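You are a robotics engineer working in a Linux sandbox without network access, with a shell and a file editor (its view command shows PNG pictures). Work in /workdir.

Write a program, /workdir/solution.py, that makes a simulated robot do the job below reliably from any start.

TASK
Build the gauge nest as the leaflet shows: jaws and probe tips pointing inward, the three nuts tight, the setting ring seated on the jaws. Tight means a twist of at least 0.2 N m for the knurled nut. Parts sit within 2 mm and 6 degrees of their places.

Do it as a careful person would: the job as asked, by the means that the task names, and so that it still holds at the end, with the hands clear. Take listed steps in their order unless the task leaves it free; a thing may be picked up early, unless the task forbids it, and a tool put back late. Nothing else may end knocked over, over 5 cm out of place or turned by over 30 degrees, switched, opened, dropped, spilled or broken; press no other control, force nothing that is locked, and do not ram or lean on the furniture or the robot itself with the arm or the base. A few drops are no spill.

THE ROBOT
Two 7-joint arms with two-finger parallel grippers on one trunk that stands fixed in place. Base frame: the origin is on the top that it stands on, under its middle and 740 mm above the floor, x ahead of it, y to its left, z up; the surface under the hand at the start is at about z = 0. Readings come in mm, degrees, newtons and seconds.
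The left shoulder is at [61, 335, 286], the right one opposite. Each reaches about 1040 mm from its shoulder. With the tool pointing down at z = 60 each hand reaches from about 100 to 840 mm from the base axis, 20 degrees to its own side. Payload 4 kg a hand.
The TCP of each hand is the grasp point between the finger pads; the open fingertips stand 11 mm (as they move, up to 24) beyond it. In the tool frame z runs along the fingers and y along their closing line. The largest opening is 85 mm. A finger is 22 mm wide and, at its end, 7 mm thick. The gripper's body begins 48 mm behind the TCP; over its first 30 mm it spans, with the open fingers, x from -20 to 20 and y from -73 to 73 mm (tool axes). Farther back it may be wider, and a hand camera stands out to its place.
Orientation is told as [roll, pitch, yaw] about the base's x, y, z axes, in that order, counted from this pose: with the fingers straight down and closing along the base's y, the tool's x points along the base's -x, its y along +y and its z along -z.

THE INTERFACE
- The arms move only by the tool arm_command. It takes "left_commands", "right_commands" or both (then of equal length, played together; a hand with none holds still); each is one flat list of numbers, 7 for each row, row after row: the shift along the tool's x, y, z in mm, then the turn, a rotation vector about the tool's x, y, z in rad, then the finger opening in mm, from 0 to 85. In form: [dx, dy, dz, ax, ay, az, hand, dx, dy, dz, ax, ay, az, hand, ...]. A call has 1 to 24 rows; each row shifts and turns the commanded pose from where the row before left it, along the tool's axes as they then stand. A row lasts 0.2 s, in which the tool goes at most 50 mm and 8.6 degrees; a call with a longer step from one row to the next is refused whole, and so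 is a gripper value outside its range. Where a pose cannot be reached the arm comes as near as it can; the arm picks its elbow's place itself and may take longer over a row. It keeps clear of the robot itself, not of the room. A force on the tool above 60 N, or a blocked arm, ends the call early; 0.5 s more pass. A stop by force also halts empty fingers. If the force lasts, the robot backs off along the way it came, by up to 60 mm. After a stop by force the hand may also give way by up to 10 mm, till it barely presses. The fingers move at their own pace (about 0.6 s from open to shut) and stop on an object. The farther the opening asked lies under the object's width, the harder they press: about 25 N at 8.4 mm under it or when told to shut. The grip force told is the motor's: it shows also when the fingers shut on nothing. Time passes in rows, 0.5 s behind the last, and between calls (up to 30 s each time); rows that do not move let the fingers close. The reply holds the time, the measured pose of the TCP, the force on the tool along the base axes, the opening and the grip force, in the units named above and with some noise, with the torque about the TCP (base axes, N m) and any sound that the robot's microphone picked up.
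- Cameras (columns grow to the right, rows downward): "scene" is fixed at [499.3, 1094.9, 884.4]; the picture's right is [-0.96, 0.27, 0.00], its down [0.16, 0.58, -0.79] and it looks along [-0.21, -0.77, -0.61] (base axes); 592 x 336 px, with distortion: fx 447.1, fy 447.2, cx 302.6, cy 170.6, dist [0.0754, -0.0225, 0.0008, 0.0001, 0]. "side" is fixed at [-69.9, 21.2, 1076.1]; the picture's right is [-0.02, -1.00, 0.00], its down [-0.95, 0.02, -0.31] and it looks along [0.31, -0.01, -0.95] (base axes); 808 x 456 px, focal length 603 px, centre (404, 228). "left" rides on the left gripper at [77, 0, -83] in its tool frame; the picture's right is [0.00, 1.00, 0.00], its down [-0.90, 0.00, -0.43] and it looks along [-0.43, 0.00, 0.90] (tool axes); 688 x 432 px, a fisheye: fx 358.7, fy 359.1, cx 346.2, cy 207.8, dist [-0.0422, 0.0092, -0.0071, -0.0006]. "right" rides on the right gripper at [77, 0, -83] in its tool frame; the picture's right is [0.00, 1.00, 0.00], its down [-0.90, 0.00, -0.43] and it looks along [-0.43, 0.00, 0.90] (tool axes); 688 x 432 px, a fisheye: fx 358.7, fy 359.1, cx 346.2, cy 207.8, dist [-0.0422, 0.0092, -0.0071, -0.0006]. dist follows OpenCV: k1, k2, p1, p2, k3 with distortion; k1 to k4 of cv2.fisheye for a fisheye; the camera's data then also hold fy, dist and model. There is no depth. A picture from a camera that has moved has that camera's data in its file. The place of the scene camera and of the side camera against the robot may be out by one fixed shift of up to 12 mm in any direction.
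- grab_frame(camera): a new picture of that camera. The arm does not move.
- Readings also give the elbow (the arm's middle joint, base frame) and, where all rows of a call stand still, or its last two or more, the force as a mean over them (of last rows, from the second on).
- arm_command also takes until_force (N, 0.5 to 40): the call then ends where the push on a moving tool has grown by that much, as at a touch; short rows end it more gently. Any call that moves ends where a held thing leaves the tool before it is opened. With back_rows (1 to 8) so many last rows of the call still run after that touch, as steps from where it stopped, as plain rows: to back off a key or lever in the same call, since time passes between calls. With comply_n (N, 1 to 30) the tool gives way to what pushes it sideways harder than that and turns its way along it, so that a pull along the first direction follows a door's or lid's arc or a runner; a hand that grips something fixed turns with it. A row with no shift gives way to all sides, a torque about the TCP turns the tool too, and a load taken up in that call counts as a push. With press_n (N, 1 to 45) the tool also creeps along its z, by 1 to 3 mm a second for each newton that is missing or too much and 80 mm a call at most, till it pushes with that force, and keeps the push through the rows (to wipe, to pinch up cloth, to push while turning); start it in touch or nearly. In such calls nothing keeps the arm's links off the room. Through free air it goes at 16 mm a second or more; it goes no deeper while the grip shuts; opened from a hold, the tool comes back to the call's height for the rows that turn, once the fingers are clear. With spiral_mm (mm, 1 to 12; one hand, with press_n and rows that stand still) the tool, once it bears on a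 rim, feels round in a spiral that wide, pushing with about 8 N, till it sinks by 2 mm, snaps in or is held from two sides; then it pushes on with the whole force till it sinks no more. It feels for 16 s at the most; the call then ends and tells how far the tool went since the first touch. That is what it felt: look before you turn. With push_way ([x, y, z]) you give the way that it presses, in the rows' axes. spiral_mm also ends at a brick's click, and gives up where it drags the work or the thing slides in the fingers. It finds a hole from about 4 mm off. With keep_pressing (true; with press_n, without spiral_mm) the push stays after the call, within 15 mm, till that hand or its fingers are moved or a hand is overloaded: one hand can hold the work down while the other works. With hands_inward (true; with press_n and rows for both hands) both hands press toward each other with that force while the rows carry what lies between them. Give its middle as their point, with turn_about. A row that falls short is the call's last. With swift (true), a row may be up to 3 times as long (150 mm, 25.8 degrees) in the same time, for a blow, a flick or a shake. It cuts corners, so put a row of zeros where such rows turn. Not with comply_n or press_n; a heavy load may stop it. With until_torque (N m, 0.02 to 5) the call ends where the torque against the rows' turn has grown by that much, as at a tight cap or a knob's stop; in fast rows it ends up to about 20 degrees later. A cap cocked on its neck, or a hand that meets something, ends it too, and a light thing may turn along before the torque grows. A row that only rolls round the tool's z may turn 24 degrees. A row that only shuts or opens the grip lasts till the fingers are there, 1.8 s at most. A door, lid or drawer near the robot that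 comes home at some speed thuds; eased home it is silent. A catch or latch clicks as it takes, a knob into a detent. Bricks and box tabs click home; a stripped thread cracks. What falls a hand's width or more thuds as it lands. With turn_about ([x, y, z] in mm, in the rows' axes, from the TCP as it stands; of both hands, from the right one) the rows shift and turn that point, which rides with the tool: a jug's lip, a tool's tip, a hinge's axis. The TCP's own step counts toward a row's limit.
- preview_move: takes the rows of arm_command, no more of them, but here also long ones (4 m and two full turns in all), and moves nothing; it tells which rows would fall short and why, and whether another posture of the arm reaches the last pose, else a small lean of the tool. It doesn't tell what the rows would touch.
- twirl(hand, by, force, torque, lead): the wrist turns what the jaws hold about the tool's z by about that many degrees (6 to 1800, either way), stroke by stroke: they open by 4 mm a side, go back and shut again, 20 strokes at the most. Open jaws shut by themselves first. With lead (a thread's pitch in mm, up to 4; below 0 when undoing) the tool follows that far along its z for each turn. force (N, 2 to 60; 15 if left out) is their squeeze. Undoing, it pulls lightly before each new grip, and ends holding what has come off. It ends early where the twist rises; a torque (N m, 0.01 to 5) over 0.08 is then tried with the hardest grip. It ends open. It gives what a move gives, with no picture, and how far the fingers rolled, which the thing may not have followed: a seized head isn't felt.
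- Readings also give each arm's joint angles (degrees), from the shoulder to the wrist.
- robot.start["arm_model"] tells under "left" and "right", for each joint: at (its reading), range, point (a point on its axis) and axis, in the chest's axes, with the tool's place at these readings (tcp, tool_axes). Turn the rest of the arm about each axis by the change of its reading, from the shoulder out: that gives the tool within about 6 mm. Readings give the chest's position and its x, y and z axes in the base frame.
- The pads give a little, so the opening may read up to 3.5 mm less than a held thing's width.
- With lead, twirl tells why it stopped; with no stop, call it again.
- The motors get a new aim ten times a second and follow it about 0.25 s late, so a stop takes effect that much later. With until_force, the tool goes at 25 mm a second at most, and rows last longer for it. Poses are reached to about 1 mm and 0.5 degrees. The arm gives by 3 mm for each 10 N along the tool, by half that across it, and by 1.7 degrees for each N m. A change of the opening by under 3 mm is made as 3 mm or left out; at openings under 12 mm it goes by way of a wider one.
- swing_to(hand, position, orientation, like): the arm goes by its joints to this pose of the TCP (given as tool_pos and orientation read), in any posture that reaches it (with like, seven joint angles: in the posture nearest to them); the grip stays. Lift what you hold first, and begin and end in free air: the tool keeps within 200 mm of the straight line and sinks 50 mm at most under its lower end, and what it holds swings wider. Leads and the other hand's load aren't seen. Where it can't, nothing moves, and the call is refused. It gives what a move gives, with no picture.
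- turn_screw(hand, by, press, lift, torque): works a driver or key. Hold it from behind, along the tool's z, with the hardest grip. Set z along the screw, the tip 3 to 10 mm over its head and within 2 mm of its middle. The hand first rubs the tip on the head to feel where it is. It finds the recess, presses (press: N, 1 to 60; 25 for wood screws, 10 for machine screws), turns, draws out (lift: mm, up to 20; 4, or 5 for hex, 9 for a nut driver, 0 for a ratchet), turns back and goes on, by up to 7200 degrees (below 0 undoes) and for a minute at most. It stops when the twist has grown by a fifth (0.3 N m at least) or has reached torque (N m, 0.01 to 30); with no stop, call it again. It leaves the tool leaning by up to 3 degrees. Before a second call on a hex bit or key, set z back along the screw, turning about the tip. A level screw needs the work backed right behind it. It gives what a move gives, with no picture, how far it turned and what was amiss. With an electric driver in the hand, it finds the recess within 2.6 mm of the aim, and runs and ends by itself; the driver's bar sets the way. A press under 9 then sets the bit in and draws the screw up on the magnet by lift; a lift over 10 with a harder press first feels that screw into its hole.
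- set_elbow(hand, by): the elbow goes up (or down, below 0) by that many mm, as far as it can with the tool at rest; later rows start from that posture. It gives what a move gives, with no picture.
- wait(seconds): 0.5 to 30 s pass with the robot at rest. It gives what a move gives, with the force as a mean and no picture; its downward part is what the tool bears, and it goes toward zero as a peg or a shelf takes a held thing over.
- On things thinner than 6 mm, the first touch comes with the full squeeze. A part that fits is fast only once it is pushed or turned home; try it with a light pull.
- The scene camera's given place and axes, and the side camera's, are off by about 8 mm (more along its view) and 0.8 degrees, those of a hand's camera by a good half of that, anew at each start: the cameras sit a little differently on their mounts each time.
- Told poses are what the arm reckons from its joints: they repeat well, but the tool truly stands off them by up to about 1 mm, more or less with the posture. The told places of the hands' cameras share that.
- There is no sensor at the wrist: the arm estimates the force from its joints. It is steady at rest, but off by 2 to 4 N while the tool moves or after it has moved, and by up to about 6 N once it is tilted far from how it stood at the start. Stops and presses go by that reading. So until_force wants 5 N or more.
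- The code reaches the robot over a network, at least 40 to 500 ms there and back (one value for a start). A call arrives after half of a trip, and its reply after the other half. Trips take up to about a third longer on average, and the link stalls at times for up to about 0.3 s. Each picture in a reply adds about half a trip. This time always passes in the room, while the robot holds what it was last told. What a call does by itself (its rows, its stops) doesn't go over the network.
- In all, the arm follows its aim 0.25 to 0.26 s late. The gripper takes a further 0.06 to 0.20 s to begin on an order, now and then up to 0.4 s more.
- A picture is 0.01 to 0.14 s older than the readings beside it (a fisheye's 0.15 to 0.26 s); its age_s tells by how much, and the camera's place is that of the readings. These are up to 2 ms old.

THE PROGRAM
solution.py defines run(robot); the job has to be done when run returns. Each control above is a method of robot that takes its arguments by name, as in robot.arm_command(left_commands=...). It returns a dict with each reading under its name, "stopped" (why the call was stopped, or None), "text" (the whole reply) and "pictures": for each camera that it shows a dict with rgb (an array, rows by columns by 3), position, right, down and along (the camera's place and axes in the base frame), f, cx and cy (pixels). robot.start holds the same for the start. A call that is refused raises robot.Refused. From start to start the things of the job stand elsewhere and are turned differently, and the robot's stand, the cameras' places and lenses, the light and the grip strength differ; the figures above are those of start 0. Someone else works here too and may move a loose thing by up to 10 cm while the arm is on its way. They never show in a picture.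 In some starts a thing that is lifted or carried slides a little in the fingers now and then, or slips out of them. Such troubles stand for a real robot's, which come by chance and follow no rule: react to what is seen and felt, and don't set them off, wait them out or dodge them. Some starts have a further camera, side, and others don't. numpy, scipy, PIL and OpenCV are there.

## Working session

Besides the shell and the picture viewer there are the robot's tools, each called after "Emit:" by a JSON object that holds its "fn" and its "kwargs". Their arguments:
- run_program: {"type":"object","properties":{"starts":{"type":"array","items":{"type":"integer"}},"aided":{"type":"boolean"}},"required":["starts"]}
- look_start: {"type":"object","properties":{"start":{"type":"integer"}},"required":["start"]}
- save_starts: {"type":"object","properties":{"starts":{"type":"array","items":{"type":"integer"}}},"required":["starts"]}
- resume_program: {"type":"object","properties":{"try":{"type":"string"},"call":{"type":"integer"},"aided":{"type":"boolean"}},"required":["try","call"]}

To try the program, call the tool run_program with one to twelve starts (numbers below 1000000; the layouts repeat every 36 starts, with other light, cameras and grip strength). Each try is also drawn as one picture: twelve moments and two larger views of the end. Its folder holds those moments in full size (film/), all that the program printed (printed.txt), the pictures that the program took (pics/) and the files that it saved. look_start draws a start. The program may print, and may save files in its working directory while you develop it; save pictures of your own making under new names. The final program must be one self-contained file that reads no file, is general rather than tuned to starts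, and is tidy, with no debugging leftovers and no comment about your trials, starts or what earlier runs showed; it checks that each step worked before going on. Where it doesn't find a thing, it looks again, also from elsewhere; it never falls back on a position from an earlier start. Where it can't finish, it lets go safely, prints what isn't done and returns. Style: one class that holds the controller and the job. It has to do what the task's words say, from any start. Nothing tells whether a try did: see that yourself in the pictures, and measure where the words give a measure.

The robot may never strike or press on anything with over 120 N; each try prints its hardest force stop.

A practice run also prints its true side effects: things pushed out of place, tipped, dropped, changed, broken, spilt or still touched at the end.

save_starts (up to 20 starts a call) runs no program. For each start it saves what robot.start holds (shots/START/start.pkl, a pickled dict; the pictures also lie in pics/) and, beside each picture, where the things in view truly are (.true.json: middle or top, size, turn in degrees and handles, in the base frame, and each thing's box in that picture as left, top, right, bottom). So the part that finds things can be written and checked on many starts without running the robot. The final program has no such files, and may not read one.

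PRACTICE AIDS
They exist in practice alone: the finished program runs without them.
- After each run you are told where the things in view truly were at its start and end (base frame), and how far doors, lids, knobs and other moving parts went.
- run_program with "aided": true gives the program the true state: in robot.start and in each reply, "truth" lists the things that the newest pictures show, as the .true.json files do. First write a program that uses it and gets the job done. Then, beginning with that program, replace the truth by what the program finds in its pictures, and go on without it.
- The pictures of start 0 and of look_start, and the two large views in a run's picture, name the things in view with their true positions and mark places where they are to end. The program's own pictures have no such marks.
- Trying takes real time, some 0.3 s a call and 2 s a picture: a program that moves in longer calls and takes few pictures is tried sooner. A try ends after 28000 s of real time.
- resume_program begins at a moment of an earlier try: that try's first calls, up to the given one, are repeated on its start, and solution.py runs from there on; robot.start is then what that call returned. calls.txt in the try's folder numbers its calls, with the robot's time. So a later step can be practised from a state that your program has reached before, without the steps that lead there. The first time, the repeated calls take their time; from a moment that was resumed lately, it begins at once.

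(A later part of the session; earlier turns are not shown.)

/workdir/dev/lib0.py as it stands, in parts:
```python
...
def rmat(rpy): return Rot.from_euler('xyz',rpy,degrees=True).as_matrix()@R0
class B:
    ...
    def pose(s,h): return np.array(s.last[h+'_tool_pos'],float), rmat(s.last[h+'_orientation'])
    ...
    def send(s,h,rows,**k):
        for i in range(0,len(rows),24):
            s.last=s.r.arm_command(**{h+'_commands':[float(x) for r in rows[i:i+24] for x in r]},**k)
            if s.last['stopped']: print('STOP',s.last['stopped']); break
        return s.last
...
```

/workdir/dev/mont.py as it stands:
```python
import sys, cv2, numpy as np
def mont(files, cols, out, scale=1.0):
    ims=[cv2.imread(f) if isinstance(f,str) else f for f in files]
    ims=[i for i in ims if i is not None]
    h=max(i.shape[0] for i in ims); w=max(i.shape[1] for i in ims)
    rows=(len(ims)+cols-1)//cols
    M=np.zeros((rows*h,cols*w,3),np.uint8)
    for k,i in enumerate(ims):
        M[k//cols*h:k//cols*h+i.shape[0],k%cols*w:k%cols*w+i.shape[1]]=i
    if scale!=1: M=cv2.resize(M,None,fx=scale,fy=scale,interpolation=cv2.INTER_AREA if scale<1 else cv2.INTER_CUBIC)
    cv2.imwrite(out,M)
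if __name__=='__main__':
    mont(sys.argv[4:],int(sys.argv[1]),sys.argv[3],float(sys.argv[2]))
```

Emit:
{"fn": "run_program", "kwargs": {"starts": [0]}}

```text
start 0: the program ran to its end; ended at 146 s after 135 calls; force stops 0; side effects: none; picture: runs/004_start0/film.png
truly, at the start (base frame, mm): stepped jaw middle [428.0, 194.0, 12.0], turned 126.0 degrees; probe cradle middle [431.0, -290.0, 18.0], turned 56.0 degrees; gauge probe middle [246.0, -345.0, 7.0], turned -158.0 degrees; stepped jaw middle [192.0, 165.0, 12.0], turned 24.0 degrees; probe cradle middle [500.0, -349.0, 18.0], turned 125.0 degrees; gauge probe middle [406.0, -203.0, 7.0], turned -166.0 degrees; stepped jaw middle [280.0, 307.0, 12.0], turned -60.0 degrees; probe cradle middle [124.0, 32.0, 18.0], turned 70.0 degrees; gauge probe middle [301.0, -191.0, 7.0], turned 147.0 degrees; setting ring middle [449.0, -109.0, 13.0], turned 128.0 degrees; knurled nut middle [275.0, 3.0, 7.0], turned -21.0 degrees; knurled nut middle [163.0, -347.0, 7.0], turned -158.0 degrees; knurled nut middle [147.0, -235.0, 7.0], turned -50.0 degrees; leaflet middle [587.0, 600.0, 133.0], turned -90.0 degrees; leaflet middle [626.0, 7.0, 133.0], turned -92.0 degrees; rubber boot middle [393.0, 428.0, 35.0], turned 180.0 degrees
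truly, at the end (base frame, mm): stepped jaw middle [428.0, 194.0, 12.0], turned 126.0 degrees; probe cradle middle [431.0, -290.0, 18.0], turned 56.0 degrees; gauge probe middle [246.0, -345.0, 7.0], turned -158.0 degrees; stepped jaw middle [142.0, 140.0, 12.0], turned 20.0 degrees; probe cradle middle [500.0, -349.0, 18.0], turned 125.0 degrees; gauge probe middle [406.0, -203.0, 7.0], turned -166.0 degrees; stepped jaw middle [280.0, 307.0, 12.0], turned -60.0 degrees; probe cradle middle [124.0, 32.0, 18.0], turned 70.0 degrees; gauge probe middle [301.0, -191.0, 7.0], turned 147.0 degrees; setting ring middle [449.0, -109.0, 13.0], turned 128.0 degrees; knurled nut middle [275.0, 3.0, 7.0], turned -21.0 degrees; knurled nut middle [163.0, -347.0, 7.0], turned -158.0 degrees; knurled nut middle [147.0, -235.0, 7.0], turned -50.0 degrees; leaflet middle [587.0, 600.0, 133.0], turned -90.0 degrees; rubber boot middle [393.0, 428.0, 35.0], turned 180.0 degrees; cage ring middle [403.0, 637.0, 6.0], turned 180.0 degrees
7.0
mv right [ 315.2 -169.2   50.2] err [-92.97 198.09  91.83] [-1.89 -6.09 46.05] F [0.4, 0.4, 0.6] w 85.1 t 93.6
mv right [ 285.4 -215.    67.3] err [-52.92 189.6   93.04] [-2.02 -6.13 46.06] F [0.8, -0.2, 0.5] w 85.1 t 95.6
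mv right [ 303.9 -186.5   73.5] err [-79.91 195.41  92.4 ] [-2.4  -5.94 46.02] F [1.1, -0.3, -0.1] w 85.1 t 97.2
mv right [ 322.8 -205.2   50.2] err [-69.41 213.97  95.13] [-2.4  -6.04 46.02] F [0.6, 0.6, 0.1] w 85.1 t 100.5
mv right [ 277.  -175.4   67.3] err [-77.9  171.62  88.74] [-2.41 -6.06 46.18] F [0.7, 1.2, 0.7] w 85.1 t 102.7
mv right [ 305.5 -193.9   73.5] err [-74.49 198.01  92.  ] [-2.15 -6.3  45.89] F [0.4, -1.6, -1.1] w 85.1 t 104.5
mv right [ 445.5 -268.4   61.2] err [-63.54 322.34 108.93] [-2.14 -6.23 46.11] F [0.8, -0.6, 0.6] w 85.1 t 109.9
mv right [ 415.  -313.7   78.3] err [-25.1  317.92 108.64] [-5.97 -5.18 45.63] F [1.3, -1.1, 0.6] w 85.1 t 111.9
mv right [ 434.  -285.6   84.5] err [-52.29 323.46 106.  ] [-6.17 -5.27 45.79] F [1.3, -0.7, 1.3] w 85.1 t 113.5
mv right [ 456.5 -285.    61.2] err [-56.13 338.14 106.23] [-5.97 -5.43 45.51] F [0.8, -0.4, 0.4] w 85.1 t 115.6
mv right [ 402.9 -295.5   78.3] err [-34.31 303.56 105.14] [-6.16 -5.39 45.57] F [0.6, -1.0, 0.0] w 85.1 t 117.6
mv right [ 436.3 -289.    84.5] err [-49.85 325.38 106.  ] [-6.03 -5.02 45.38] F [0.7, -1.7, 0.6] w 85.1 t 119.2
mv right [ 452.6 -304.5   61.2] err [-40.86 340.24 108.43] [-5.96 -5.48 45.59] F [0.1, -1.3, 0.4] w 85.1 t 121.3
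mv right [ 407.3 -274.    78.3] err [-51.18 300.   102.34] [-6.06 -5.32 45.4 ] F [1.5, -0.8, -1.5] w 85.1 t 123.3
mv right [ 435.4 -293.    84.5] err [-47.34 326.49 105.7 ] [-5.92 -5.24 45.88] F [0.4, -1.4, -0.1] w 85.1 t 125.0
mv right [ 416.5 -311.6   61.2] err [-24.96 316.46 107.93] [-5.98 -5.21 45.47] F [0.5, 0.1, 0.4] w 85.1 t 128.2
mv right [ 447.  -266.3   78.3] err [-68.3  325.98 103.14] [-6.18 -5.23 45.45] F [0.5, -1.5, -1.4] w 85.1 t 130.2
mv right [ 428.  -294.4   84.5] err [-43.91 321.34 105.7 ] [-6.08 -5.27 45.49] F [1.6, -1.6, -0.2] w 85.1 t 131.8
mv right [ 475.  -109.    56.2] err [-185.61  295.8    83.03] [-5.82 -5.32 45.48] F [0.6, -0.7, 0.4] w 85.1 t 138.4
mv right [ 449.  -135.    56.2] err [-159.2   285.91   86.13] [-6.04 -5.21 45.66] F [0.7, -0.5, 1.2] w 85.1 t 141.6
mv right [449.  -80.4  73.3] err [-181.8   253.59   74.34] [12.67  2.69 45.73] F [1.4, -0.5, -0.6] w 85.1 t 143.1
mv right [ 449.  -114.4   79.5] err [-157.4   262.55   66.81] [12.55  2.26 45.92] F [0.3, -0.4, -0.1] w 85.1 t 144.7
```

```bash
cd /workdir && head -52 runs/004_start0/printed.txt | cut -c1-330
```

```text
mv right [400.   7. 260.] err [ 0.2  0.4 -0.1] [ 0.   0.  -0.1] F [0.6, -0.9, -0.1] w 85.1 t 1.5
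mv right [400.   7. 260.] err [0.3 0.4 0. ] [ 0.   0.  -0.1] F [0.6, -0.9, 0.0] w 85.1 t 2.2
mv right [400.   7. 260.] err [0.3 0.4 0. ] [ 0.   0.  -0.1] F [0.6, -0.9, 0.1] w 85.1 t 3.0
mv right [400.   7. 260.] err [0.3 0.4 0. ] [ 0.   0.  -0.1] F [0.6, -0.9, 0.1] w 85.1 t 3.8
mv right [400.3   7.  260. ] err [0.  0.4 0. ] [ 0.   0.  -0.1] F [0.6, -0.9, 0.0] w 85.1 t 4.5
mv right [400.6   7.  260. ] err [-0.3  0.4  0. ] [ 0.   0.  -0.1] F [0.5, -0.9, 0.1] w 85.1 t 5.3
mv right [400.9   7.  260. ] err [-0.7  0.4  0. ] [ 0.   0.  -0.1] F [0.6, -1.0, 0.0] w 85.1 t 6.0
mv right [401.2   7.  260. ] err [ 0.1  0.1 -0.1] [ 0.   0.  -0.1] F [0.7, -1.5, -0.2] w 85.1 t 6.8
mv right [401.5   7.  260. ] err [-0.3  0.1 -0.2] [ 0.   0.  -0.1] F [0.7, -1.5, -0.2] w 85.1 t 7.5
mv right [401.8   7.  260. ] err [-0.6  0.1 -0.1] [ 0.   0.  -0.1] F [0.7, -1.5, -0.2] w 85.1 t 8.3
mv right [402.1   7.  260. ] err [ 0.2 -0.3  0. ] [ 0.   0.  -0.1] F [0.6, -1.1, -0.1] w 85.1 t 9.0
mv right [402.4   7.  260. ] err [-0.2 -0.3 -0.2] [ 0.   0.  -0.1] F [0.6, -1.0, -0.1] w 85.1 t 9.8
mv right [402.1   7.  259.7] err [ 0.1 -0.3  0.2] [ 0.   0.  -0.1] F [0.6, -1.1, -0.2] w 85.1 t 10.6
mv right [401.8   7.  259.4] err [ 0.4 -0.3  0.5] [ 0.   0.  -0.1] F [0.6, -1.0, -0.2] w 85.1 t 11.3
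mv right [401.5   7.  259.1] err [-0.6  0.1  0.6] [ 0.   0.  -0.1] F [0.3, -0.6, -0.2] w 85.1 t 12.1
mv right [401.2   7.  258.8] err [-0.3  0.1  0.1] [ 0.   0.  -0.1] F [0.3, -0.7, 0.4] w 85.1 t 12.8
mv right [400.9   7.  258.5] err [0.  0.2 0.4] [ 0.   0.  -0.1] F [0.3, -0.7, 0.4] w 85.1 t 13.6
mv right [400.6   7.  258.2] err [-0.7  0.5  0.5] [ 0.   0.  -0.1] F [0.2, -1.4, 0.3] w 85.1 t 14.3
mv right [400.3   7.  257.9] err [-0.4  0.3 -0.1] [ 0.   0.  -0.1] F [0.5, -1.4, 0.1] w 85.1 t 15.1
mv right [400.    7.  257.6] err [-0.1  0.3  0.1] [ 0.   0.  -0.1] F [0.5, -1.4, 0.1] w 85.1 t 15.8
mv right [400.    7.  257.6] err [-0.1  0.3  0.2] [0.  0.  0.1] F [-0.3, -1.4, 0.3] w 85.1 t 16.6
mv right [400.    7.  257.6] err [-0.1  0.3  0.1] [ 0.   0.  -0.2] F [-0.3, -1.3, 0.3] w 85.1 t 17.4
mv right [400.    7.  257.6] err [-0.1  0.3  0.1] [0. 0. 0.] F [0.1, -1.1, 0.3] w 85.1 t 18.2
mv right [400.    7.  257.6] err [-0.1  0.3  0.1] [0.  0.  0.2] F [0.1, -1.0, 0.3] w 85.1 t 18.9
mv right [400.   7. 200.] err [-0.5  0.4  0. ] [-0.1  0.1  0.2] F [1.0, 0.3, -0.9] w 85.1 t 19.9
mv right [400.   7. 260.] err [-0.2  0.3  0.8] [0.  0.  0.2] F [0.6, -0.4, 0.6] w 85.1 t 20.9
mv right [400.   7. 200.] err [0.2 0.1 0.7] [-0.1  0.1  0.1] F [0.5, -1.3, 1.0] w 85.1 t 21.9
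mv right [400.   7. 260.] err [-0.4  0.3  0.4] [0.  0.  0.2] F [0.3, -1.1, -0.8] w 85.1 t 22.9
mv right [400.   7. 200.] err [0.2 0.1 0.2] [-0.1  0.1  0.2] F [0.1, 1.0, 1.2] w 85.1 t 23.8
mv right [400.   7. 260.] err [-0.3  0.   0.5] [0.  0.  0.1] F [1.0, -0.3, -1.4] w 85.1 t 24.8
mv right [337.5 110.  110.3] err [-0.58  0.2   0.21] [ 0.  -0.2  0. ] F [1.2, -0.1, 0.4] w 85.1 t 26.5
mv right [335.3 104.7 110.3] err [ 0.11  0.19 -0.19] [-0.21  0.07  0.03] F [1.6, -1.7, -0.5] w 85.1 t 28.6
mv right [330.  102.5 110.3] err [-0.2   0.68  0.81] [-0.1   0.3  -0.15] F [0.9, -0.3, -0.1] w 85.1 t 30.6
mv right [324.7 104.7 110.3] err [0.19 0.29 0.41] [ 0.14 -0.   -0.08] F [-0.7, 0.2, 0.9] w 85.1 t 32.6
mv right [322.5 110.  110.3] err [-0.02  0.6   0.11] [ 0.   0.1 -0.2] F [2.0, 0.1, 1.4] w 85.1 t 34.6
mv right [330.  102.5 110.3] err [ 0.6  -0.02  0.21] [ 0.1 -0.  -0. ] F [1.0, -2.2, 0.2] w 85.1 t 37.9
mv right [362.7 110.  105. ] err [ 0.23  0.2  -0.11] [ 0.   0.1 -0.1] F [0.8, -0.9, 1.7] w 85.1 t 41.1
mv right [323.8 102.6 110.1] err [-0.06 -0.17  0.  ] [ 0.09 -0.21 -0.  ] F [0.2, -0.6, 0.2] w 85.1 t 43.3
mv right [391.  110.   68.6] err [-0.23  0.6   0.09] [-0.18 -0.1   0.02] F [0.1, 0.7, 0.0] w 85.1 t 45.5
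mv right [365.  114.   68.6] err [ 0.5  -0.27 -0.11] [ 0.1   0.09 -0.04] F [1.6, -0.2, 0.7] w 85.1 t 48.8
mv right [250.  114.   68.6] err [-0.6   0.33  0.49] [ 0.1   0.09 -0.04] F [1.5, -0.7, 0.1] w 85.1 t 50.2
mv right [300. 110. 200.] err [0.2 0.3 0.3] [-0.2 -0.2  0.2] F [1.9, 0.5, 0.9] w 85.1 t 53.2
mv right [215.8 175.6  55.2] err [1.04 0.02 0.03] [-0.04  0.09 -0.1 ] F [0.1, -1.4, 1.3] w 85.1 t 56.1
mv right [216.3 155.7  55.2] err [0.32 0.22 0.73] [-0.13 -0.06 -0.17] F [0.2, 0.6, 1.1] w 85.1 t 58.1
mv right [165.3 175.3  72.3] err [0.11 0.65 0.74] [-0.13  0.16 -0.1 ] F [1.6, -0.2, -0.6] w 85.1 t 60.2
mv right [197.  163.1  78.5] err [ 0.11 -0.08 -0.09] [ 0.02 -0.22  0.2 ] F [-0.3, 0.5, -0.3] w 85.1 t 61.8
mv right [202.6 141.2  55.2] err [ 0.72 -0.14  0.43] [-0.1  -0.26  0.05] F [1.0, -1.2, 0.7] w 85.1 t 63.8
mv right [180.4 191.1  72.3] err [  5.34 -12.54  -3.86] [10.24  4.54 -0.2 ] F [0.6, -1.1, 0.1] w 85.1 t 65.5
mv right [194.2 160.1  78.5] err [  5.92 -12.81 -10.6 ] [10.14  4.52  0.1 ] F [1.5, 0.6, 0.6] w 85.1 t 67.1
mv right [168.2 154.4  55.2] err [ 3.86 -8.52 -9.57] [10.07  4.48 -0.17] F [0.1, -1.0, -0.5] w 85.1 t 70.3
mv right [218.1 176.6  72.3] err [  5.76 -11.94 -10.16] [10.28  4.52  0.2 ] F [0.2, -0.1, -0.3] w 85.1 t 72.4
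mv right [187.1 162.8  78.5] err [  5.39 -12.92 -10.2 ] [10.22  4.57  0.2 ] F [0.6, 0.5, 1.6] w 85.1 t 74.0
```

```bash
cd /workdir && cat >> dev/lib0.py <<'E'
class C(B):
    def __init__(s,robot):
        super().__init__(robot); s.cmd={h:s.pose(h) for h in s.g}
    def extra(s):
        return {k:v for k,v in s.last.items() if not any(k.endswith(e) for e in ('tool_pos','orientation','contact_force','wrist_torque','grip_width','gripper_force','joint angles','elbow','chest position','chest axes','pictures','truth','text','time')) and v is not None}
    def mv(s,h,p,rpy,g=None,step=45,hold=0,quiet=False,**k):
        p=np.array(p,float); R=rmat(rpy) if len(np.shape(rpy))==1 else rpy
        rows=s.rows(h,p,R,g,step,8,*s.cmd[h])+[[0]*6+[s.g[h]]]*hold
        s.send(h,rows,**k); s.cmd[h]=(p,R)
        q,Q=s.pose(h)
        bad=np.linalg.norm(q-p)>2.5 or Rot.from_matrix(Q@R.T).magnitude()>0.02
        if bad or s.last['stopped']: s.cmd[h]=(q,Q); print('SHORT',s.extra())
        if not quiet: print('mv',h,p.round(1),'err',(q-p).round(2),np.degrees(Rot.from_matrix(Q@R.T).as_rotvec()).round(2),'F',s.last[h+'_contact_force'],'w',s.last[h+'_grip_width'],s.last[h+'_gripper_force'],'t',s.last['time'])
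    def snap(s,h,name):
        r=s.r.grab_frame(camera=h); r['reading']={k:v for k,v in s.last.items() if k not in('pictures','truth')}
        pickle.dump(r,open(f'p_{name}.pkl','wb')); return r
    def view(s,h,target,dist,yaw,pitch,name,off=0):
        R=Rot.from_euler('z',yaw,degrees=True).as_matrix()@rmat([0,pitch,0])
        a=np.radians(25.45+off); ax=R@np.array([-np.sin(a),0,np.cos(a)]); cam=np.array(target)-ax*dist
        s.mv(h,cam-R@np.array([76.3,0,-82.5]),R,hold=1,quiet=True)
        s.snap(h,name)
    def find(s,name,near):
        c=[t for t in s.last['truth'] if name in t['name']]
        return min(c,key=lambda t:np.linalg.norm(np.array(t['centre'][:2])-near[:2]))
E
cat dev/lib0.py > solution.py; cat >> solution.py <<'E'
def run(robot):
    b=C(robot); h='right'
    print(robot.start['truth'][:1])
    r=robot.preview_move(right_commands=[0,-900,200,0,0,0,85, 0,0,0,0,0,3,85]); print({k:v for k,v in r.items() if k!='truth'})
    r=robot.preview_move(right_commands=[100,0,100,0,0,0,85, 0,0,0,0,0,-2.5,85]); print({k:v for k,v in r.items() if k!='truth'})
    r=robot.preview_move(right_commands=[100,0,100,0,0,0,85]); print({k:v for k,v in r.items() if k!='truth'})
    for nm,t,yaws in (('probe',[301,-191,7],(57,-33)),('cradle',[431,-290,18],(56,11,-34)),('ring',[449,-109,13],(0,-90)),('nut',[275,3,7],(0,-90))):
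        b.mv(h,[t[0],t[1],200],[0,0,0],quiet=True)
        b.last=b.r.grab_frame(camera='side')|{k:v for k,v in b.last.items() if k!='truth'}
        t=b.find(nm,np.array(t))['centre']; print(nm,t)
        for k,yaw in enumerate(yaws):
            b.view(h,t,145,yaw,15,f'{nm}{k}a',off=-10)
            b.view(h,t,145,yaw,-10,f'{nm}{k}b',off=-5)
            b.view(h,t,165,yaw,-28,f'{nm}{k}c')
        b.mv(h,[t[0],t[1],200],[0,0,yaw],quiet=True)
    # show parts to the left camera
    b.mv('left',[400,330,250],[0,0,0])
    b.mv('left',[400,250,250],rmat([0,-65,-90]))
    print(b.last['left_joint angles'])
    for nm,t,w in (('nut',[147,-235,7],26),('cradle',[431,-290,18],24),('jaw',[192,165,12],22)):
        b.mv(h,[t[0],t[1],150],[0,0,0],g=60,quiet=True)
        b.last=b.r.grab_frame(camera='right')|{k:v for k,v in b.last.items() if k!='truth'}
        o=b.find(nm,np.array(t)); t=o['centre']; yaw=0 if nm=='nut' else (o['yaw']+90)%180-90; print(o)
        b.mv(h,[t[0],t[1],70],[0,0,yaw],g=50)
        b.snap(h,nm+'pre')
        b.mv(h,[t[0],t[1],27],[0,0,yaw])
        b.mv(h,[t[0],t[1],27],[0,0,yaw],g=0,hold=2)
        b.snap(h,nm+'grip')
        b.mv(h,[t[0],t[1],150],[0,0,yaw])
        b.snap(h,nm+'held')
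        b.mv(h,[400,130,260],[0,0,0]); b.snap('left',nm+'show0')
        b.mv(h,[400,130,260],[0,0,-90]); b.snap('left',nm+'show1')
        b.mv(h,[400,130,260],[45,0,0]); b.snap('left',nm+'show2')
        b.mv(h,[400,130,260],[0,0,0])
        b.mv(h,[t[0],t[1],150],[0,0,yaw])
        b.mv(h,[t[0],t[1],27],[0,0,yaw])
        b.mv(h,[t[0],t[1],27],[0,0,yaw],g=50,hold=1)
        b.mv(h,[t[0],t[1],150],[0,0,yaw])
    for g in (85,60,40,26,14,0):
        b.mv(h,[250,-90,40],[0,0,0],g=g,hold=3); b.snap(h,f'open{g}')
        b.mv(h,[250,-90,0],[0,0,0],until_force=6,step=5)
        print(b.last['right_tool_pos'])
        b.mv(h,[250,-90,40],[0,0,0])
    print(b.last['text'])
E
```

```text
(no output)
```

Emit:
{"fn": "run_program", "kwargs": {"starts": [0], "aided": true}}

```text
start 0: the program ran to its end; ended at 181 s after 155 calls; force stops 0; side effects: none; picture: runs/005_start0/film.png
truly, at the start (base frame, mm): stepped jaw middle [428.0, 194.0, 12.0], turned 126.0 degrees; probe cradle middle [431.0, -290.0, 18.0], turned 56.0 degrees; gauge probe middle [246.0, -345.0, 7.0], turned -158.0 degrees; stepped jaw middle [192.0, 165.0, 12.0], turned 24.0 degrees; probe cradle middle [500.0, -349.0, 18.0], turned 125.0 degrees; gauge probe middle [406.0, -203.0, 7.0], turned -166.0 degrees; stepped jaw middle [280.0, 307.0, 12.0], turned -60.0 degrees; probe cradle middle [124.0, 32.0, 18.0], turned 70.0 degrees; gauge probe middle [301.0, -191.0, 7.0], turned 147.0 degrees; setting ring middle [449.0, -109.0, 13.0], turned 128.0 degrees; knurled nut middle [275.0, 3.0, 7.0], turned -21.0 degrees; knurled nut middle [163.0, -347.0, 7.0], turned -158.0 degrees; knurled nut middle [147.0, -235.0, 7.0], turned -50.0 degrees; leaflet middle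 [587.0, 600.0, 133.0], turned -90.0 degrees; leaflet middle [626.0, 7.0, 133.0], turned -92.0 degrees; rubber boot middle [393.0, 428.0, 35.0], turned 180.0 degrees
truly, at the end (base frame, mm): stepped jaw middle [428.0, 194.0, 12.0], turned 126.0 degrees; probe cradle middle [431.0, -290.0, 18.0], turned 56.0 degrees; gauge probe middle [246.0, -345.0, 7.0], turned -158.0 degrees; stepped jaw middle [192.0, 166.0, 12.0], turned 24.0 degrees; probe cradle middle [500.0, -349.0, 18.0], turned 125.0 degrees; gauge probe middle [406.0, -203.0, 7.0], turned -166.0 degrees; stepped jaw middle [280.0, 307.0, 12.0], turned -60.0 degrees; probe cradle middle [124.0, 32.0, 18.0], turned 70.0 degrees; gauge probe middle [301.0, -191.0, 7.0], turned 147.0 degrees; setting ring middle [449.0, -109.0, 13.0], turned 128.0 degrees; knurled nut middle [225.0, -66.0, 7.0], turned -43.0 degrees; knurled nut middle [163.0, -347.0, 7.0], turned -158.0 degrees; knurled nut middle [147.0, -235.0, 7.0], turned -50.0 degrees; probe rest middle [293.0, -282.0, 11.0], turned -90.0 degrees; rubber boot middle [393.0, 428.0, 35.0], turned 180.0 degrees; steel ball middle [297.0, 417.0, 16.0], turned 180.0 degrees
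ed in row 5 (right hand): the force on the tool changed by as much as was asked; the commanded pose now lies on the row's line, as far along as the tool got", "right joints allow a turn about the tool's z of": [360.0, -120.0], 'hardest press of base, trunk or arm so far': '65 N', 'stops so far': 12, 'stopped in row 5 (right hand)': "the force on the tool changed by as much as was asked; the commanded pose now lies on the row's line, as far along as the tool got"}
mv right [250. -90.   0.] err [-0.6  0.2 24. ] [ 0.   0.1 -0.4] F [0.4, -0.1, 2.2] w 14.5 0.0 t 176.6
[249.4, -89.8, 24.0]
mv right [250. -90.  40.] err [0.4 0.  0.6] [0.1 0.1 0.1] F [0.0, 0.5, -0.2] w 14.5 0.2 t 177.3
mv right [250. -90.  40.] err [ 0.4 -0.1  0.4] [0.1 0.1 0.1] F [0.1, 0.0, -0.1] w 0.0 18.3 t 178.9
STOP stopped in row 5 (right hand): the force on the tool changed by as much as was asked; the commanded pose now lies on the row's line, as far along as the tool got
SHORT {'stopped': "stopped in row 5 (right hand): the force on the tool changed by as much as was asked; the commanded pose now lies on the row's line, as far along as the tool got", "right joints allow a turn about the tool's z of": [360.0, -120.0], 'hardest press of base, trunk or arm so far': '65 N', 'stops so far': 12, 'stopped in row 5 (right hand)': "the force on the tool changed by as much as was asked; the commanded pose now lies on the row's line, as far along as the tool got"}
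mv right [250. -90.   0.] err [ 0.3  0.1 24.1] [0.1 0.1 0.1] F [0.8, 0.4, 0.9] w 0.0 18.4 t 180.6
[250.3, -89.9, 24.1]
mv right [250. -90.  40.] err [-0.1 -0.1  0. ] [0.1 0.  0.1] F [1.2, -0.1, 1.6] w 0.0 18.8 t 181.3
time: 181.3
left_tool_pos: [400.1, 249.6, 249.9]
left_orientation: [0.5, -64.9, -90.3]
left_contact_force: [0.1, 0.9, 0.8]
left_wrist_torque: [0.16, -0.15, 0.09]
left_grip_width: 85.1
left_gripper_force: 0.1
left_joint angles: [-16.6, 32.4, 19.6, 115.6, -55.4, 92.2, -22.2]
left_elbow: [275.9, 400.0, 640.2]
right_tool_pos: [249.9, -90.1, 40.0]
right_orientation: [0.1, 0.0, 0.1]
right_contact_force: [1.2, -0.1, 1.6]
right_wrist_torque: [-0.07, 0.19, 0.02]
right_grip_width: 0.0
right_gripper_force: 18.8
right_joint angles: [20.9, 38.4, -42.0, 131.3, 55.6, 30.1, 72.4]
right_elbow: [303.0, -244.9, 618.0]
right joints allow a turn about the tool's z of: [360.0, -120.0]
chest position: [-0.2, 0.2, 285.7]
chest axes: [[1.0, 0.0, 0.0], [0.0, 1.0, 0.0], [0.0, 0.0, 1.0]]
hardest press of base, trunk or arm so far: 65 N
stops so far: 12
```

```bash
cd /workdir && grep -v "^SHORT" runs/005_start0/printed.txt | sed -n '2,24p' | cut -c1-520; grep -E "^\[2|^mv.*250. -90.   0| 27.\]|STOP" runs/005_start0/printed.txt | cut -c1-170; python3 - <<'E'
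import cv2,sys,pickle
sys.path.insert(0,'dev')
from mont import mont
def L(n,run='005_start0'):
    r=pickle.load(open(f'runs/{run}/p_{n}.pkl','rb')); return list(r['pictures'].values())[0]['rgb'][...,::-1]
ims=[L(a+b)[60:360,170:520] for a in ('nut','cradle','jaw') for b in ('show0','show1','show2','held')]
mont(ims,4,'v/m.png',1.2)
E
```

```text
{'stopped': None, 'text': 'right hand would fall short: row 1, 2 (row 1: joint 7 at its end (1 is at the shoulder); short by 242.0 mm and 0.0 degrees; no clear posture reaches the last pose from here; it does with the tool turned by [-9.0, -12.0, 0.0] degrees about the base axes)', 'right hand would fall short': 'row 1, 2 (row 1: joint 7 at its end (1 is at the shoulder); short by 242.0 mm and 0.0 degrees; no clear posture reaches the last pose from here; it does with the tool turned by [-9.0, -12.0, 0.0] degrees a
{'stopped': None, 'text': 'right hand would fall short: row 2 (row 2: joint 6, 7 at its end (1 is at the shoulder); short by 1.0 mm and 32.0 degrees; another posture of the arm reaches the last pose)', 'right hand would fall short': 'row 2 (row 2: joint 6, 7 at its end (1 is at the shoulder); short by 1.0 mm and 32.0 degrees; another posture of the arm reaches the last pose)', 'pictures': {}}
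{'stopped': None, 'text': 'every row is in reach', 'every row is in reach': '', 'pictures': {}}
probe [301.0, -191.0, 7.0]
cradle [431.0, -290.0, 18.0]
STOP stopped in row 4 (right hand): the arm was blocked (upper arm on something outside); the commanded pose is now the measured one
STOP stopped in row 2 (right hand): the arm was blocked (upper arm on something outside); the commanded pose is now the measured one
STOP stopped in row 6 (right hand): the arm was blocked (upper arm on something outside); the commanded pose is now the measured one
ring [449.0, -109.0, 13.0]
nut [275.0, 3.0, 7.0]
mv left [400. 330. 250.] err [-0.6 -0.3 -0.4] [-0.  -0.2 -0.1] F [0.7, -0.2, 0.5] w 85.1 0.1 t 72.8
mv left [400. 250. 250.] err [ 0.1 -0.3 -0.1] [ 0.1  -0.34  0.02] F [0.6, 1.4, -1.0] w 85.1 0.1 t 76.5
[-16.6, 32.4, 19.6, 115.6, -55.4, 92.3, -22.0]
{'name': 'knurled nut', 'centre': [147.0, -235.0, 7.0], 'size': [26.0, 26.0, 14.0], 'yaw': -50.0, 'tilt': 0, 'foot_top_z': [0.0, 14.0]}
mv right [ 147. -235.   70.] err [11.5 21.2 84.4] [-0.29  0.22 -7.5 ] F [0.0, -0.1, 0.3] w 49.9 0.1 t 82.8
mv right [ 147. -235.   27.] err [ 11.8  21.4 126.5] [-0.59  0.24 -7.3 ] F [0.0, -1.1, -0.5] w 49.9 0.0 t 83.7
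mv right [ 147. -235.   27.] err [ 11.6  21.4 126.4] [-0.59  0.24 -7.3 ] F [0.1, -1.0, -0.4] w 0.0 20.7 t 85.0
mv right [ 147. -235.  150.] err [11.6 21.5  3.4] [-0.59  0.24 -6.8 ] F [0.4, -0.9, -0.7] w 0.0 20.3 t 85.8
mv right [400. 130. 260.] err [-0.2 -0.1 -1.6] [-0.6  0.2  0. ] F [1.8, -1.8, 0.5] w 0.0 20.2 t 88.5
mv right [400. 130. 260.] err [-0.4  0.  -1.4] [-0.1  0.3 -0.2] F [0.3, -0.7, 0.1] w 0.0 19.9 t 91.5
mv right [400. 130. 260.] err [0.1 1.6 1.5] [-4.09  3.29 -7.78] F [0.5, -0.3, 0.8] w 0.0 20.9 t 95.5
mv right [400. 130. 260.] err [-0.5 -0.7  0.4] [-0.1 -0.   0.2] F [1.1, -1.0, 0.6] w 0.0 20.1 t 97.3
mv right [ 147. -235.  150.] err [15.9 20.4  6.2] [-0.1  0.1  0.3] F [0.4, 1.2, -0.1] w 0.0 20.0 t 100.5
STOP stopped in row 4 (right hand): the arm was blocked (upper arm on something outside); the commanded pose is now the measured one
STOP stopped in row 2 (right hand): the arm was blocked (upper arm on something outside); the commanded pose is now the measured one
STOP stopped in row 6 (right hand): the arm was blocked (upper arm on something outside); the commanded pose is now the measured one
mv right [ 147. -235.   27.] err [ 11.8  21.4 126.5] [-0.59  0.24 -7.3 ] F [0.0, -1.1, -0.5] w 49.9 0.0 t 83.7
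mv right [ 147. -235.   27.] err [ 11.6  21.4 126.4] [-0.59  0.24 -7.3 ] F [0.1, -1.0, -0.4] w 0.0 20.7 t 85.0
mv right [ 147. -235.   27.] err [ 16.1  20.7 128.3] [-0.1  0.1  0.3] F [0.7, 0.6, -0.2] w 0.0 20.2 t 101.5
mv right [ 147. -235.   27.] err [ 16.4  20.4 126.6] [-0.1  0.2  0.2] F [0.9, 1.3, -0.4] w 50.8 0.0 t 102.4
STOP stopped in row 7 (right hand): the arm was blocked (upper arm on something outside); the commanded pose is now the measured one
STOP stopped in row 4 (right hand): the arm was blocked (upper arm on something outside); the commanded pose is now the measured one
STOP stopped in row 4 (right hand): the arm was blocked (upper arm on something outside); the commanded pose is now the measured one
mv right [ 431. -290.   27.] err [ 1.5  2.  83.2] [ -1.45  -3.31 -25.33] F [-0.2, -0.9, 0.4] w 50.8 0.1 t 111.2
STOP stopped in row 4 (right hand): the arm was blocked (upper arm on something outside); the commanded pose is now the measured one
mv right [ 431. -290.   27.] err [ 6.8  0.9 47. ] [ -1.36  -2.9  -11.22] F [0.5, -0.9, -0.1] w 0.0 19.6 t 113.2
STOP stopped in row 2 (right hand): the arm was blocked (upper arm on something outside); the commanded pose is now the measured one
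STOP stopped in row 10 (right hand): the arm was blocked (upper arm on something outside); the commanded pose is now the measured one
STOP stopped in row 2 (right hand): the arm was blocked (upper arm on something outside); the commanded pose is now the measured one
mv right [ 431. -290.   27.] err [ -1.9  50.6 122. ] [-0.96 -0.79 -5.  ] F [0.3, 1.9, -0.8] w 0.0 18.8 t 129.3
STOP stopped in row 2 (right hand): the arm was blocked (upper arm on something outside); the commanded pose is now the measured one
mv right [ 431. -290.   27.] err [  0.8  40.9 105.6] [-2.09 -1.7  -3.78] F [0.2, -0.8, -1.0] w 49.9 0.0 t 130.3
STOP stopped in row 1 (right hand): the arm was blocked (upper arm on something outside); the commanded pose is now the measured one
mv right [192. 165.  27.] err [ 0.5 -0.4 -0.3] [0.05 0.13 0.1 ] F [1.4, -0.4, 0.3] w 49.7 0.1 t 137.0
mv right [192. 165.  27.] err [-0.4 -0.2 -0.3] [0.05 0.13 0.1 ] F [1.3, 0.0, 0.9] w 22.1 24.5 t 138.6
mv right [192. 165.  27.] err [-0.6  0.3  0. ] [ 0.05  0.13 -0.  ] F [1.4, -0.5, 1.1] w 22.1 25.1 t 152.6
mv right [192. 165.  27.] err [-0.6  0.2 -0.1] [ 0.05  0.13 -0.  ] F [1.0, -0.6, 0.2] w 50.8 0.1 t 154.0
STOP stopped in row 8 (right hand): the force on the tool changed by as much as was asked; the commanded pose now lies on the row's line, as far along as the tool got
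mv right [250. -90.   0.] err [-0.7  0.  10.7] [ 0.  -0.1  0.2] F [-0.9, -0.5, 2.3] w 85.1 0.3 t 160.0
[249.3, -90.0, 10.7]
STOP stopped in row 6 (right hand): the force on the tool changed by as much as was asked; the commanded pose now lies on the row's line, as far along as the tool got
mv right [250. -90.   0.] err [ 0.2  1.2 18.8] [ 0.1  0.2 -0.3] F [1.7, -0.4, 3.7] w 60.5 0.2 t 164.4
[250.2, -88.8, 18.8]
STOP stopped in row 6 (right hand): the force on the tool changed by as much as was asked; the commanded pose now lies on the row's line, as far along as the tool got
mv right [250. -90.   0.] err [ 1.  -1.  22.5] [-0.   0.1  0.2] F [0.4, 0.5, 3.0] w 40.5 0.5 t 168.4
[251.0, -91.0, 22.5]
STOP stopped in row 5 (right hand): the force on the tool changed by as much as was asked; the commanded pose now lies on the row's line, as far along as the tool got
mv right [250. -90.   0.] err [-0.1 -0.2 23.8] [-0.1 -0.3  0.1] F [0.4, 0.9, 2.0] w 26.5 0.0 t 172.6
[249.9, -90.2, 23.8]
STOP stopped in row 5 (right hand): the force on the tool changed by as much as was asked; the commanded pose now lies on the row's line, as far along as the tool got
mv right [250. -90.   0.] err [-0.6  0.2 24. ] [ 0.   0.1 -0.4] F [0.4, -0.1, 2.2] w 14.5 0.0 t 176.6
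[249.4, -89.8, 24.0]
STOP stopped in row 5 (right hand): the force on the tool changed by as much as was asked; the commanded pose now lies on the row's line, as far along as the tool got
mv right [250. -90.   0.] err [ 0.3  0.1 24.1] [0.1 0.1 0.1] F [0.8, 0.4, 0.9] w 0.0 18.4 t 180.6
[250.3, -89.9, 24.1]
```

View /workdir/v/m.png

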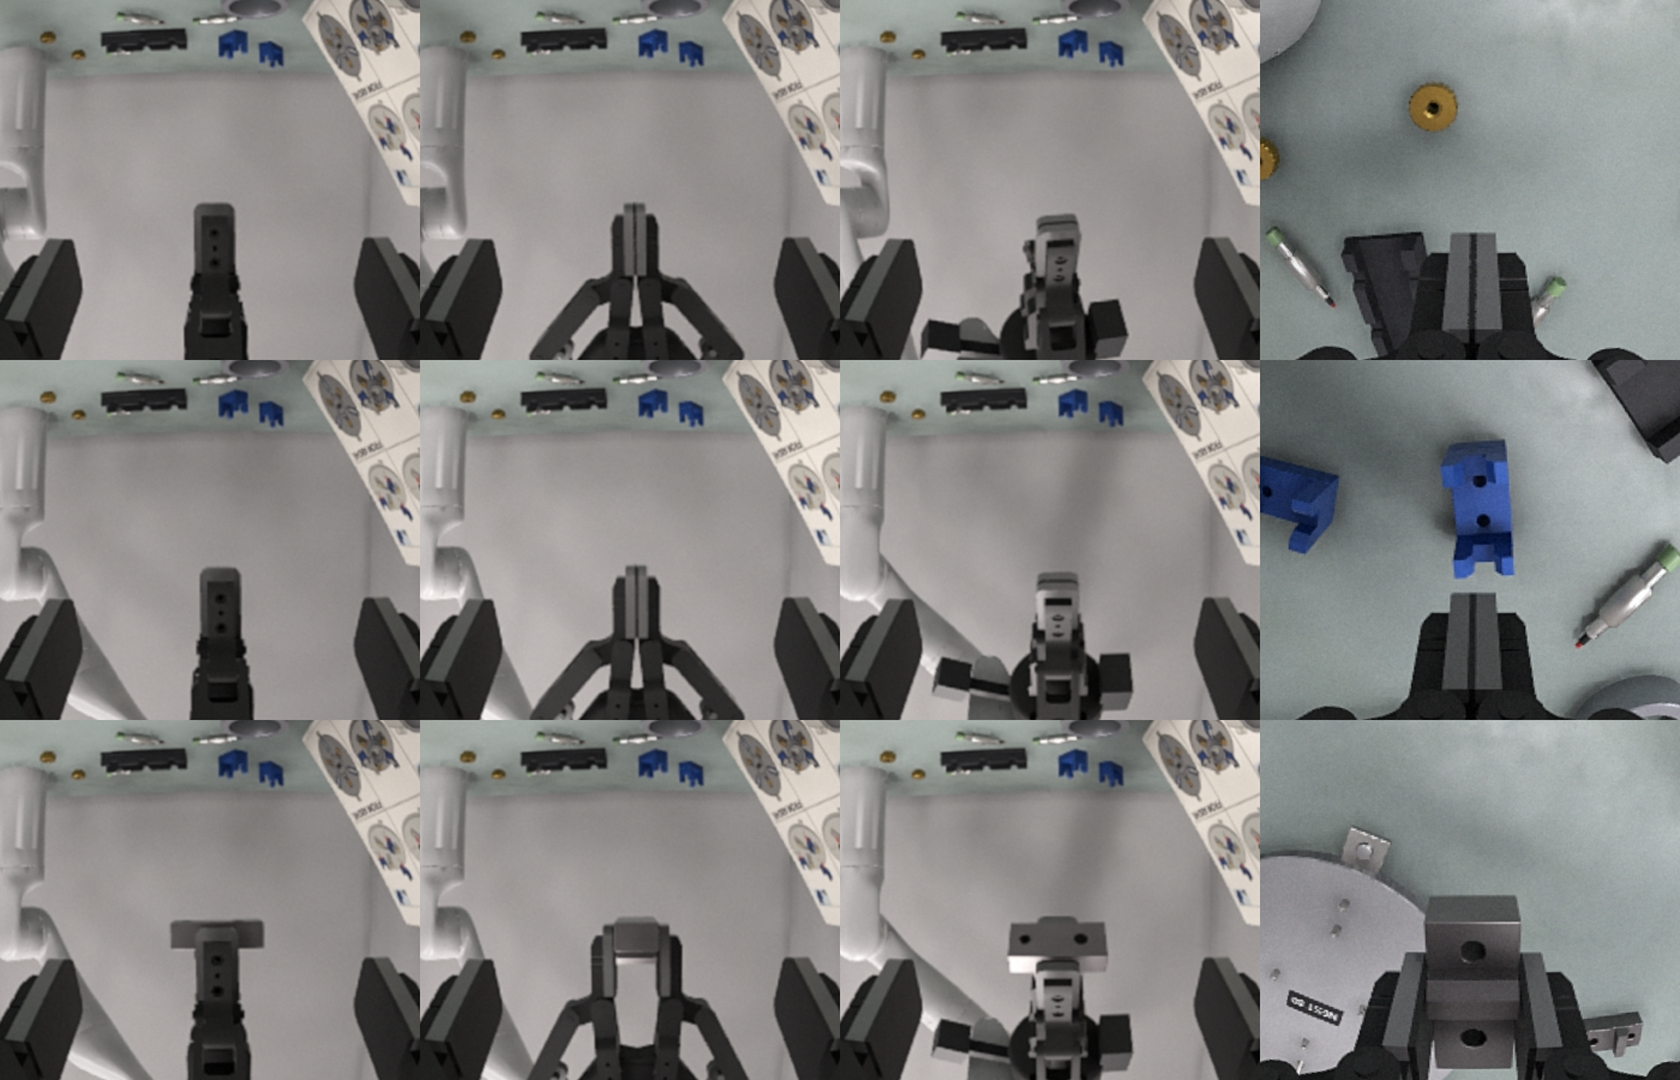

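```bash
cd /workdir && ls runs/005_start0/film; grep "^SHORT" runs/005_start0/printed.txt | cut -c1-420 | sed -n '1p;4p;5p;6p;7p;10p'; python3 - <<'E'
import pickle,glob,os
fs=glob.glob('runs/005_start0/p_*.pkl')
L=[]
for f in fs:
    r=pickle.load(open(f,'rb'))['reading']
    L.append((r['time'],os.path.basename(f)[2:-4],r['right_tool_pos'],r['right_orientation'],r['right_joint angles'],r['right_elbow']))
for l in sorted(L)[3:40:2]: print(*l)
E
```

```text
00_0s.png
01_13s.png
02_33s.png
03_45s.png
04_66s.png
05_76s.png
06_95s.png
07_107s.png
08_128s.png
09_145s.png
10_171s.png
11_181s.png
SHORT {'right hand out of reach, approached as far as the arm can': 'row 1 (row 1: joint 4 at its end (1 is at the shoulder); short by 6.0 mm and 3.0 degrees)', "right joints allow a turn about the tool's z of": [360.0, -50.0]}
SHORT {'right hand out of reach, approached as far as the arm can': 'row 3 (row 3: joint 4 at its end (1 is at the shoulder); short by 7.0 mm and 3.0 degrees)', "right joints allow a turn about the tool's z of": [260.0, -110.0], 'hardest press of base, trunk or arm so far': '39 N', 'stops so far': 2}
SHORT {'stopped': 'stopped in row 6 (right hand): the arm was blocked (upper arm on something outside); the commanded pose is now the measured one', "right joints allow a turn about the tool's z of": [360.0, -80.0], 'the right upper arm leant on something, up to 66 N': '', 'hardest press of base, trunk or arm so far': '64 N', 'stops so far': 3, 'stopped in row 6 (right hand)': 'the arm was blocked (upper arm on somet
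SHORT {"right joints allow a turn about the tool's z of": [360.0, -110.0], 'the right upper arm leant on something, up to 12 N': '', 'hardest press of base, trunk or arm so far': '64 N', 'stops so far': 3}
SHORT {'right hand out of reach, approached as far as the arm can': 'row 12 (row 12: joint 4 at its end (1 is at the shoulder); short by 25.0 mm and 8.0 degrees)', "right joints allow a turn about the tool's z of": [80.0, -30.0], 'hardest press of base, trunk or arm so far': '64 N', 'stops so far': 3}
SHORT {'right hand out of reach, approached as far as the arm can': 'row 1 (row 1: joint 4 at its end (1 is at the shoulder); short by 42.0 mm and 2.0 degrees)', "right joints allow a turn about the tool's z of": [80.0, -30.0], 'hardest press of base, trunk or arm so far': '64 N', 'stops so far': 3}
10.8 probe1a [343.9, -219.3, 53.3] [0.0, 14.9, -33.0] [-16.3, 39.7, -38.1, 122.0, 20.1, 36.6, 112.7] [312.8, -411.0, 612.1]
15.0 probe1c [278.2, -176.8, 68.6] [0.1, -28.1, -33.1] [80.2, 29.7, 17.1, 142.8, 58.3, 23.0, 25.1] [101.2, -124.1, 650.0]
23.6 cradle0b [448.5, -258.8, 69.5] [-0.6, 2.5, 56.9] [-27.2, 52.2, -63.7, 112.0, 58.5, 58.9, 171.1] [348.0, -489.2, 548.1]
26.7 cradle1a [481.0, -281.5, 62.3] [0.1, 15.3, 10.5] [-21.8, 56.4, -52.3, 92.0, 41.3, 70.7, 147.8] [380.2, -466.2, 523.0]
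30.5 cradle1c [411.5, -294.5, 77.8] [-0.1, -24.7, 10.8] [-34.2, 35.2, -50.9, 145.0, 121.9, 28.9, 66.3] [253.1, -471.0, 632.0]
35.1 cradle2b [443.2, -299.9, 72.2] [0.2, -9.4, -34.3] [-17.6, 34.3, -37.2, 123.1, 54.3, 33.7, 84.9] [281.0, -406.8, 634.9]
43.3 ring0a [500.0, -108.1, 59.6] [-0.1, 14.8, 0.1] [-2.4, 62.4, -53.8, 78.2, 39.0, 73.8, 126.7] [430.2, -354.0, 485.1]
46.7 ring0c [422.6, -108.5, 74.8] [-0.3, -28.1, 0.1] [21.9, 35.6, -32.1, 130.6, 96.0, 38.0, 44.4] [286.9, -246.0, 629.8]
52.0 ring1b [449.1, -124.3, 70.4] [0.0, -10.2, -90.0] [13.8, 43.5, -31.2, 99.7, 36.3, 54.4, 26.3] [340.1, -266.8, 594.1]
59.4 nut0a [326.1, 3.5, 52.3] [-0.2, 15.0, 0.2] [11.6, 58.5, -57.5, 97.2, 40.1, 60.1, 98.9] [410.9, -266.1, 510.2]
62.5 nut0c [248.3, 3.2, 68.4] [-0.1, -28.2, 0.1] [65.8, 36.0, -22.8, 126.5, 72.2, 43.8, 31.0] [166.1, -108.9, 628.1]
67.6 nut1b [274.4, -12.5, 63.7] [0.0, -10.2, -90.0] [42.2, 39.5, -26.1, 107.9, 28.0, 48.8, 4.7] [260.9, -156.0, 612.0]
82.8 nutpre [158.5, -213.8, 154.4] [-0.3, 0.2, -7.5] [-38.5, -22.1, -62.5, 145.1, -26.1, 48.9, 168.2] [-73.0, -235.1, 673.9]
85.8 nutheld [158.6, -213.5, 153.4] [-0.6, 0.2, -6.8] [-38.3, -21.2, -63.6, 145.0, -25.2, 48.1, 167.1] [-68.9, -239.9, 676.0]
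91.5 nutshow1 [399.6, 130.0, 258.6] [-0.3, -0.1, -90.2] [-101.2, -53.8, -104.2, 58.6, -52.2, 98.3, 67.7] [113.8, 9.0, 529.0]
109.1 cradlepre [426.1, -288.2, 142.5] [-2.6, -1.4, 16.3] [-35.4, 35.8, -64.0, 115.4, 43.7, 54.9, 144.6] [252.0, -477.0, 629.9]
114.3 cradleheld [434.0, -283.8, 108.6] [-2.4, -0.3, 51.0] [-33.2, 41.2, -62.2, 116.5, 50.5, 52.4, 173.6] [284.0, -487.1, 606.1]
120.0 cradleshow1 [400.3, 130.4, 260.4] [0.1, 0.2, -89.7] [41.4, 40.8, -26.3, 59.5, 17.0, 82.9, 26.3] [269.0, -154.0, 606.0]
136.2 jawpre [191.5, 164.9, 69.5] [0.1, 0.2, 24.2] [48.2, 53.1, -48.1, 89.8, 44.4, 57.9, 94.6] [288.1, -85.8, 542.1]
```

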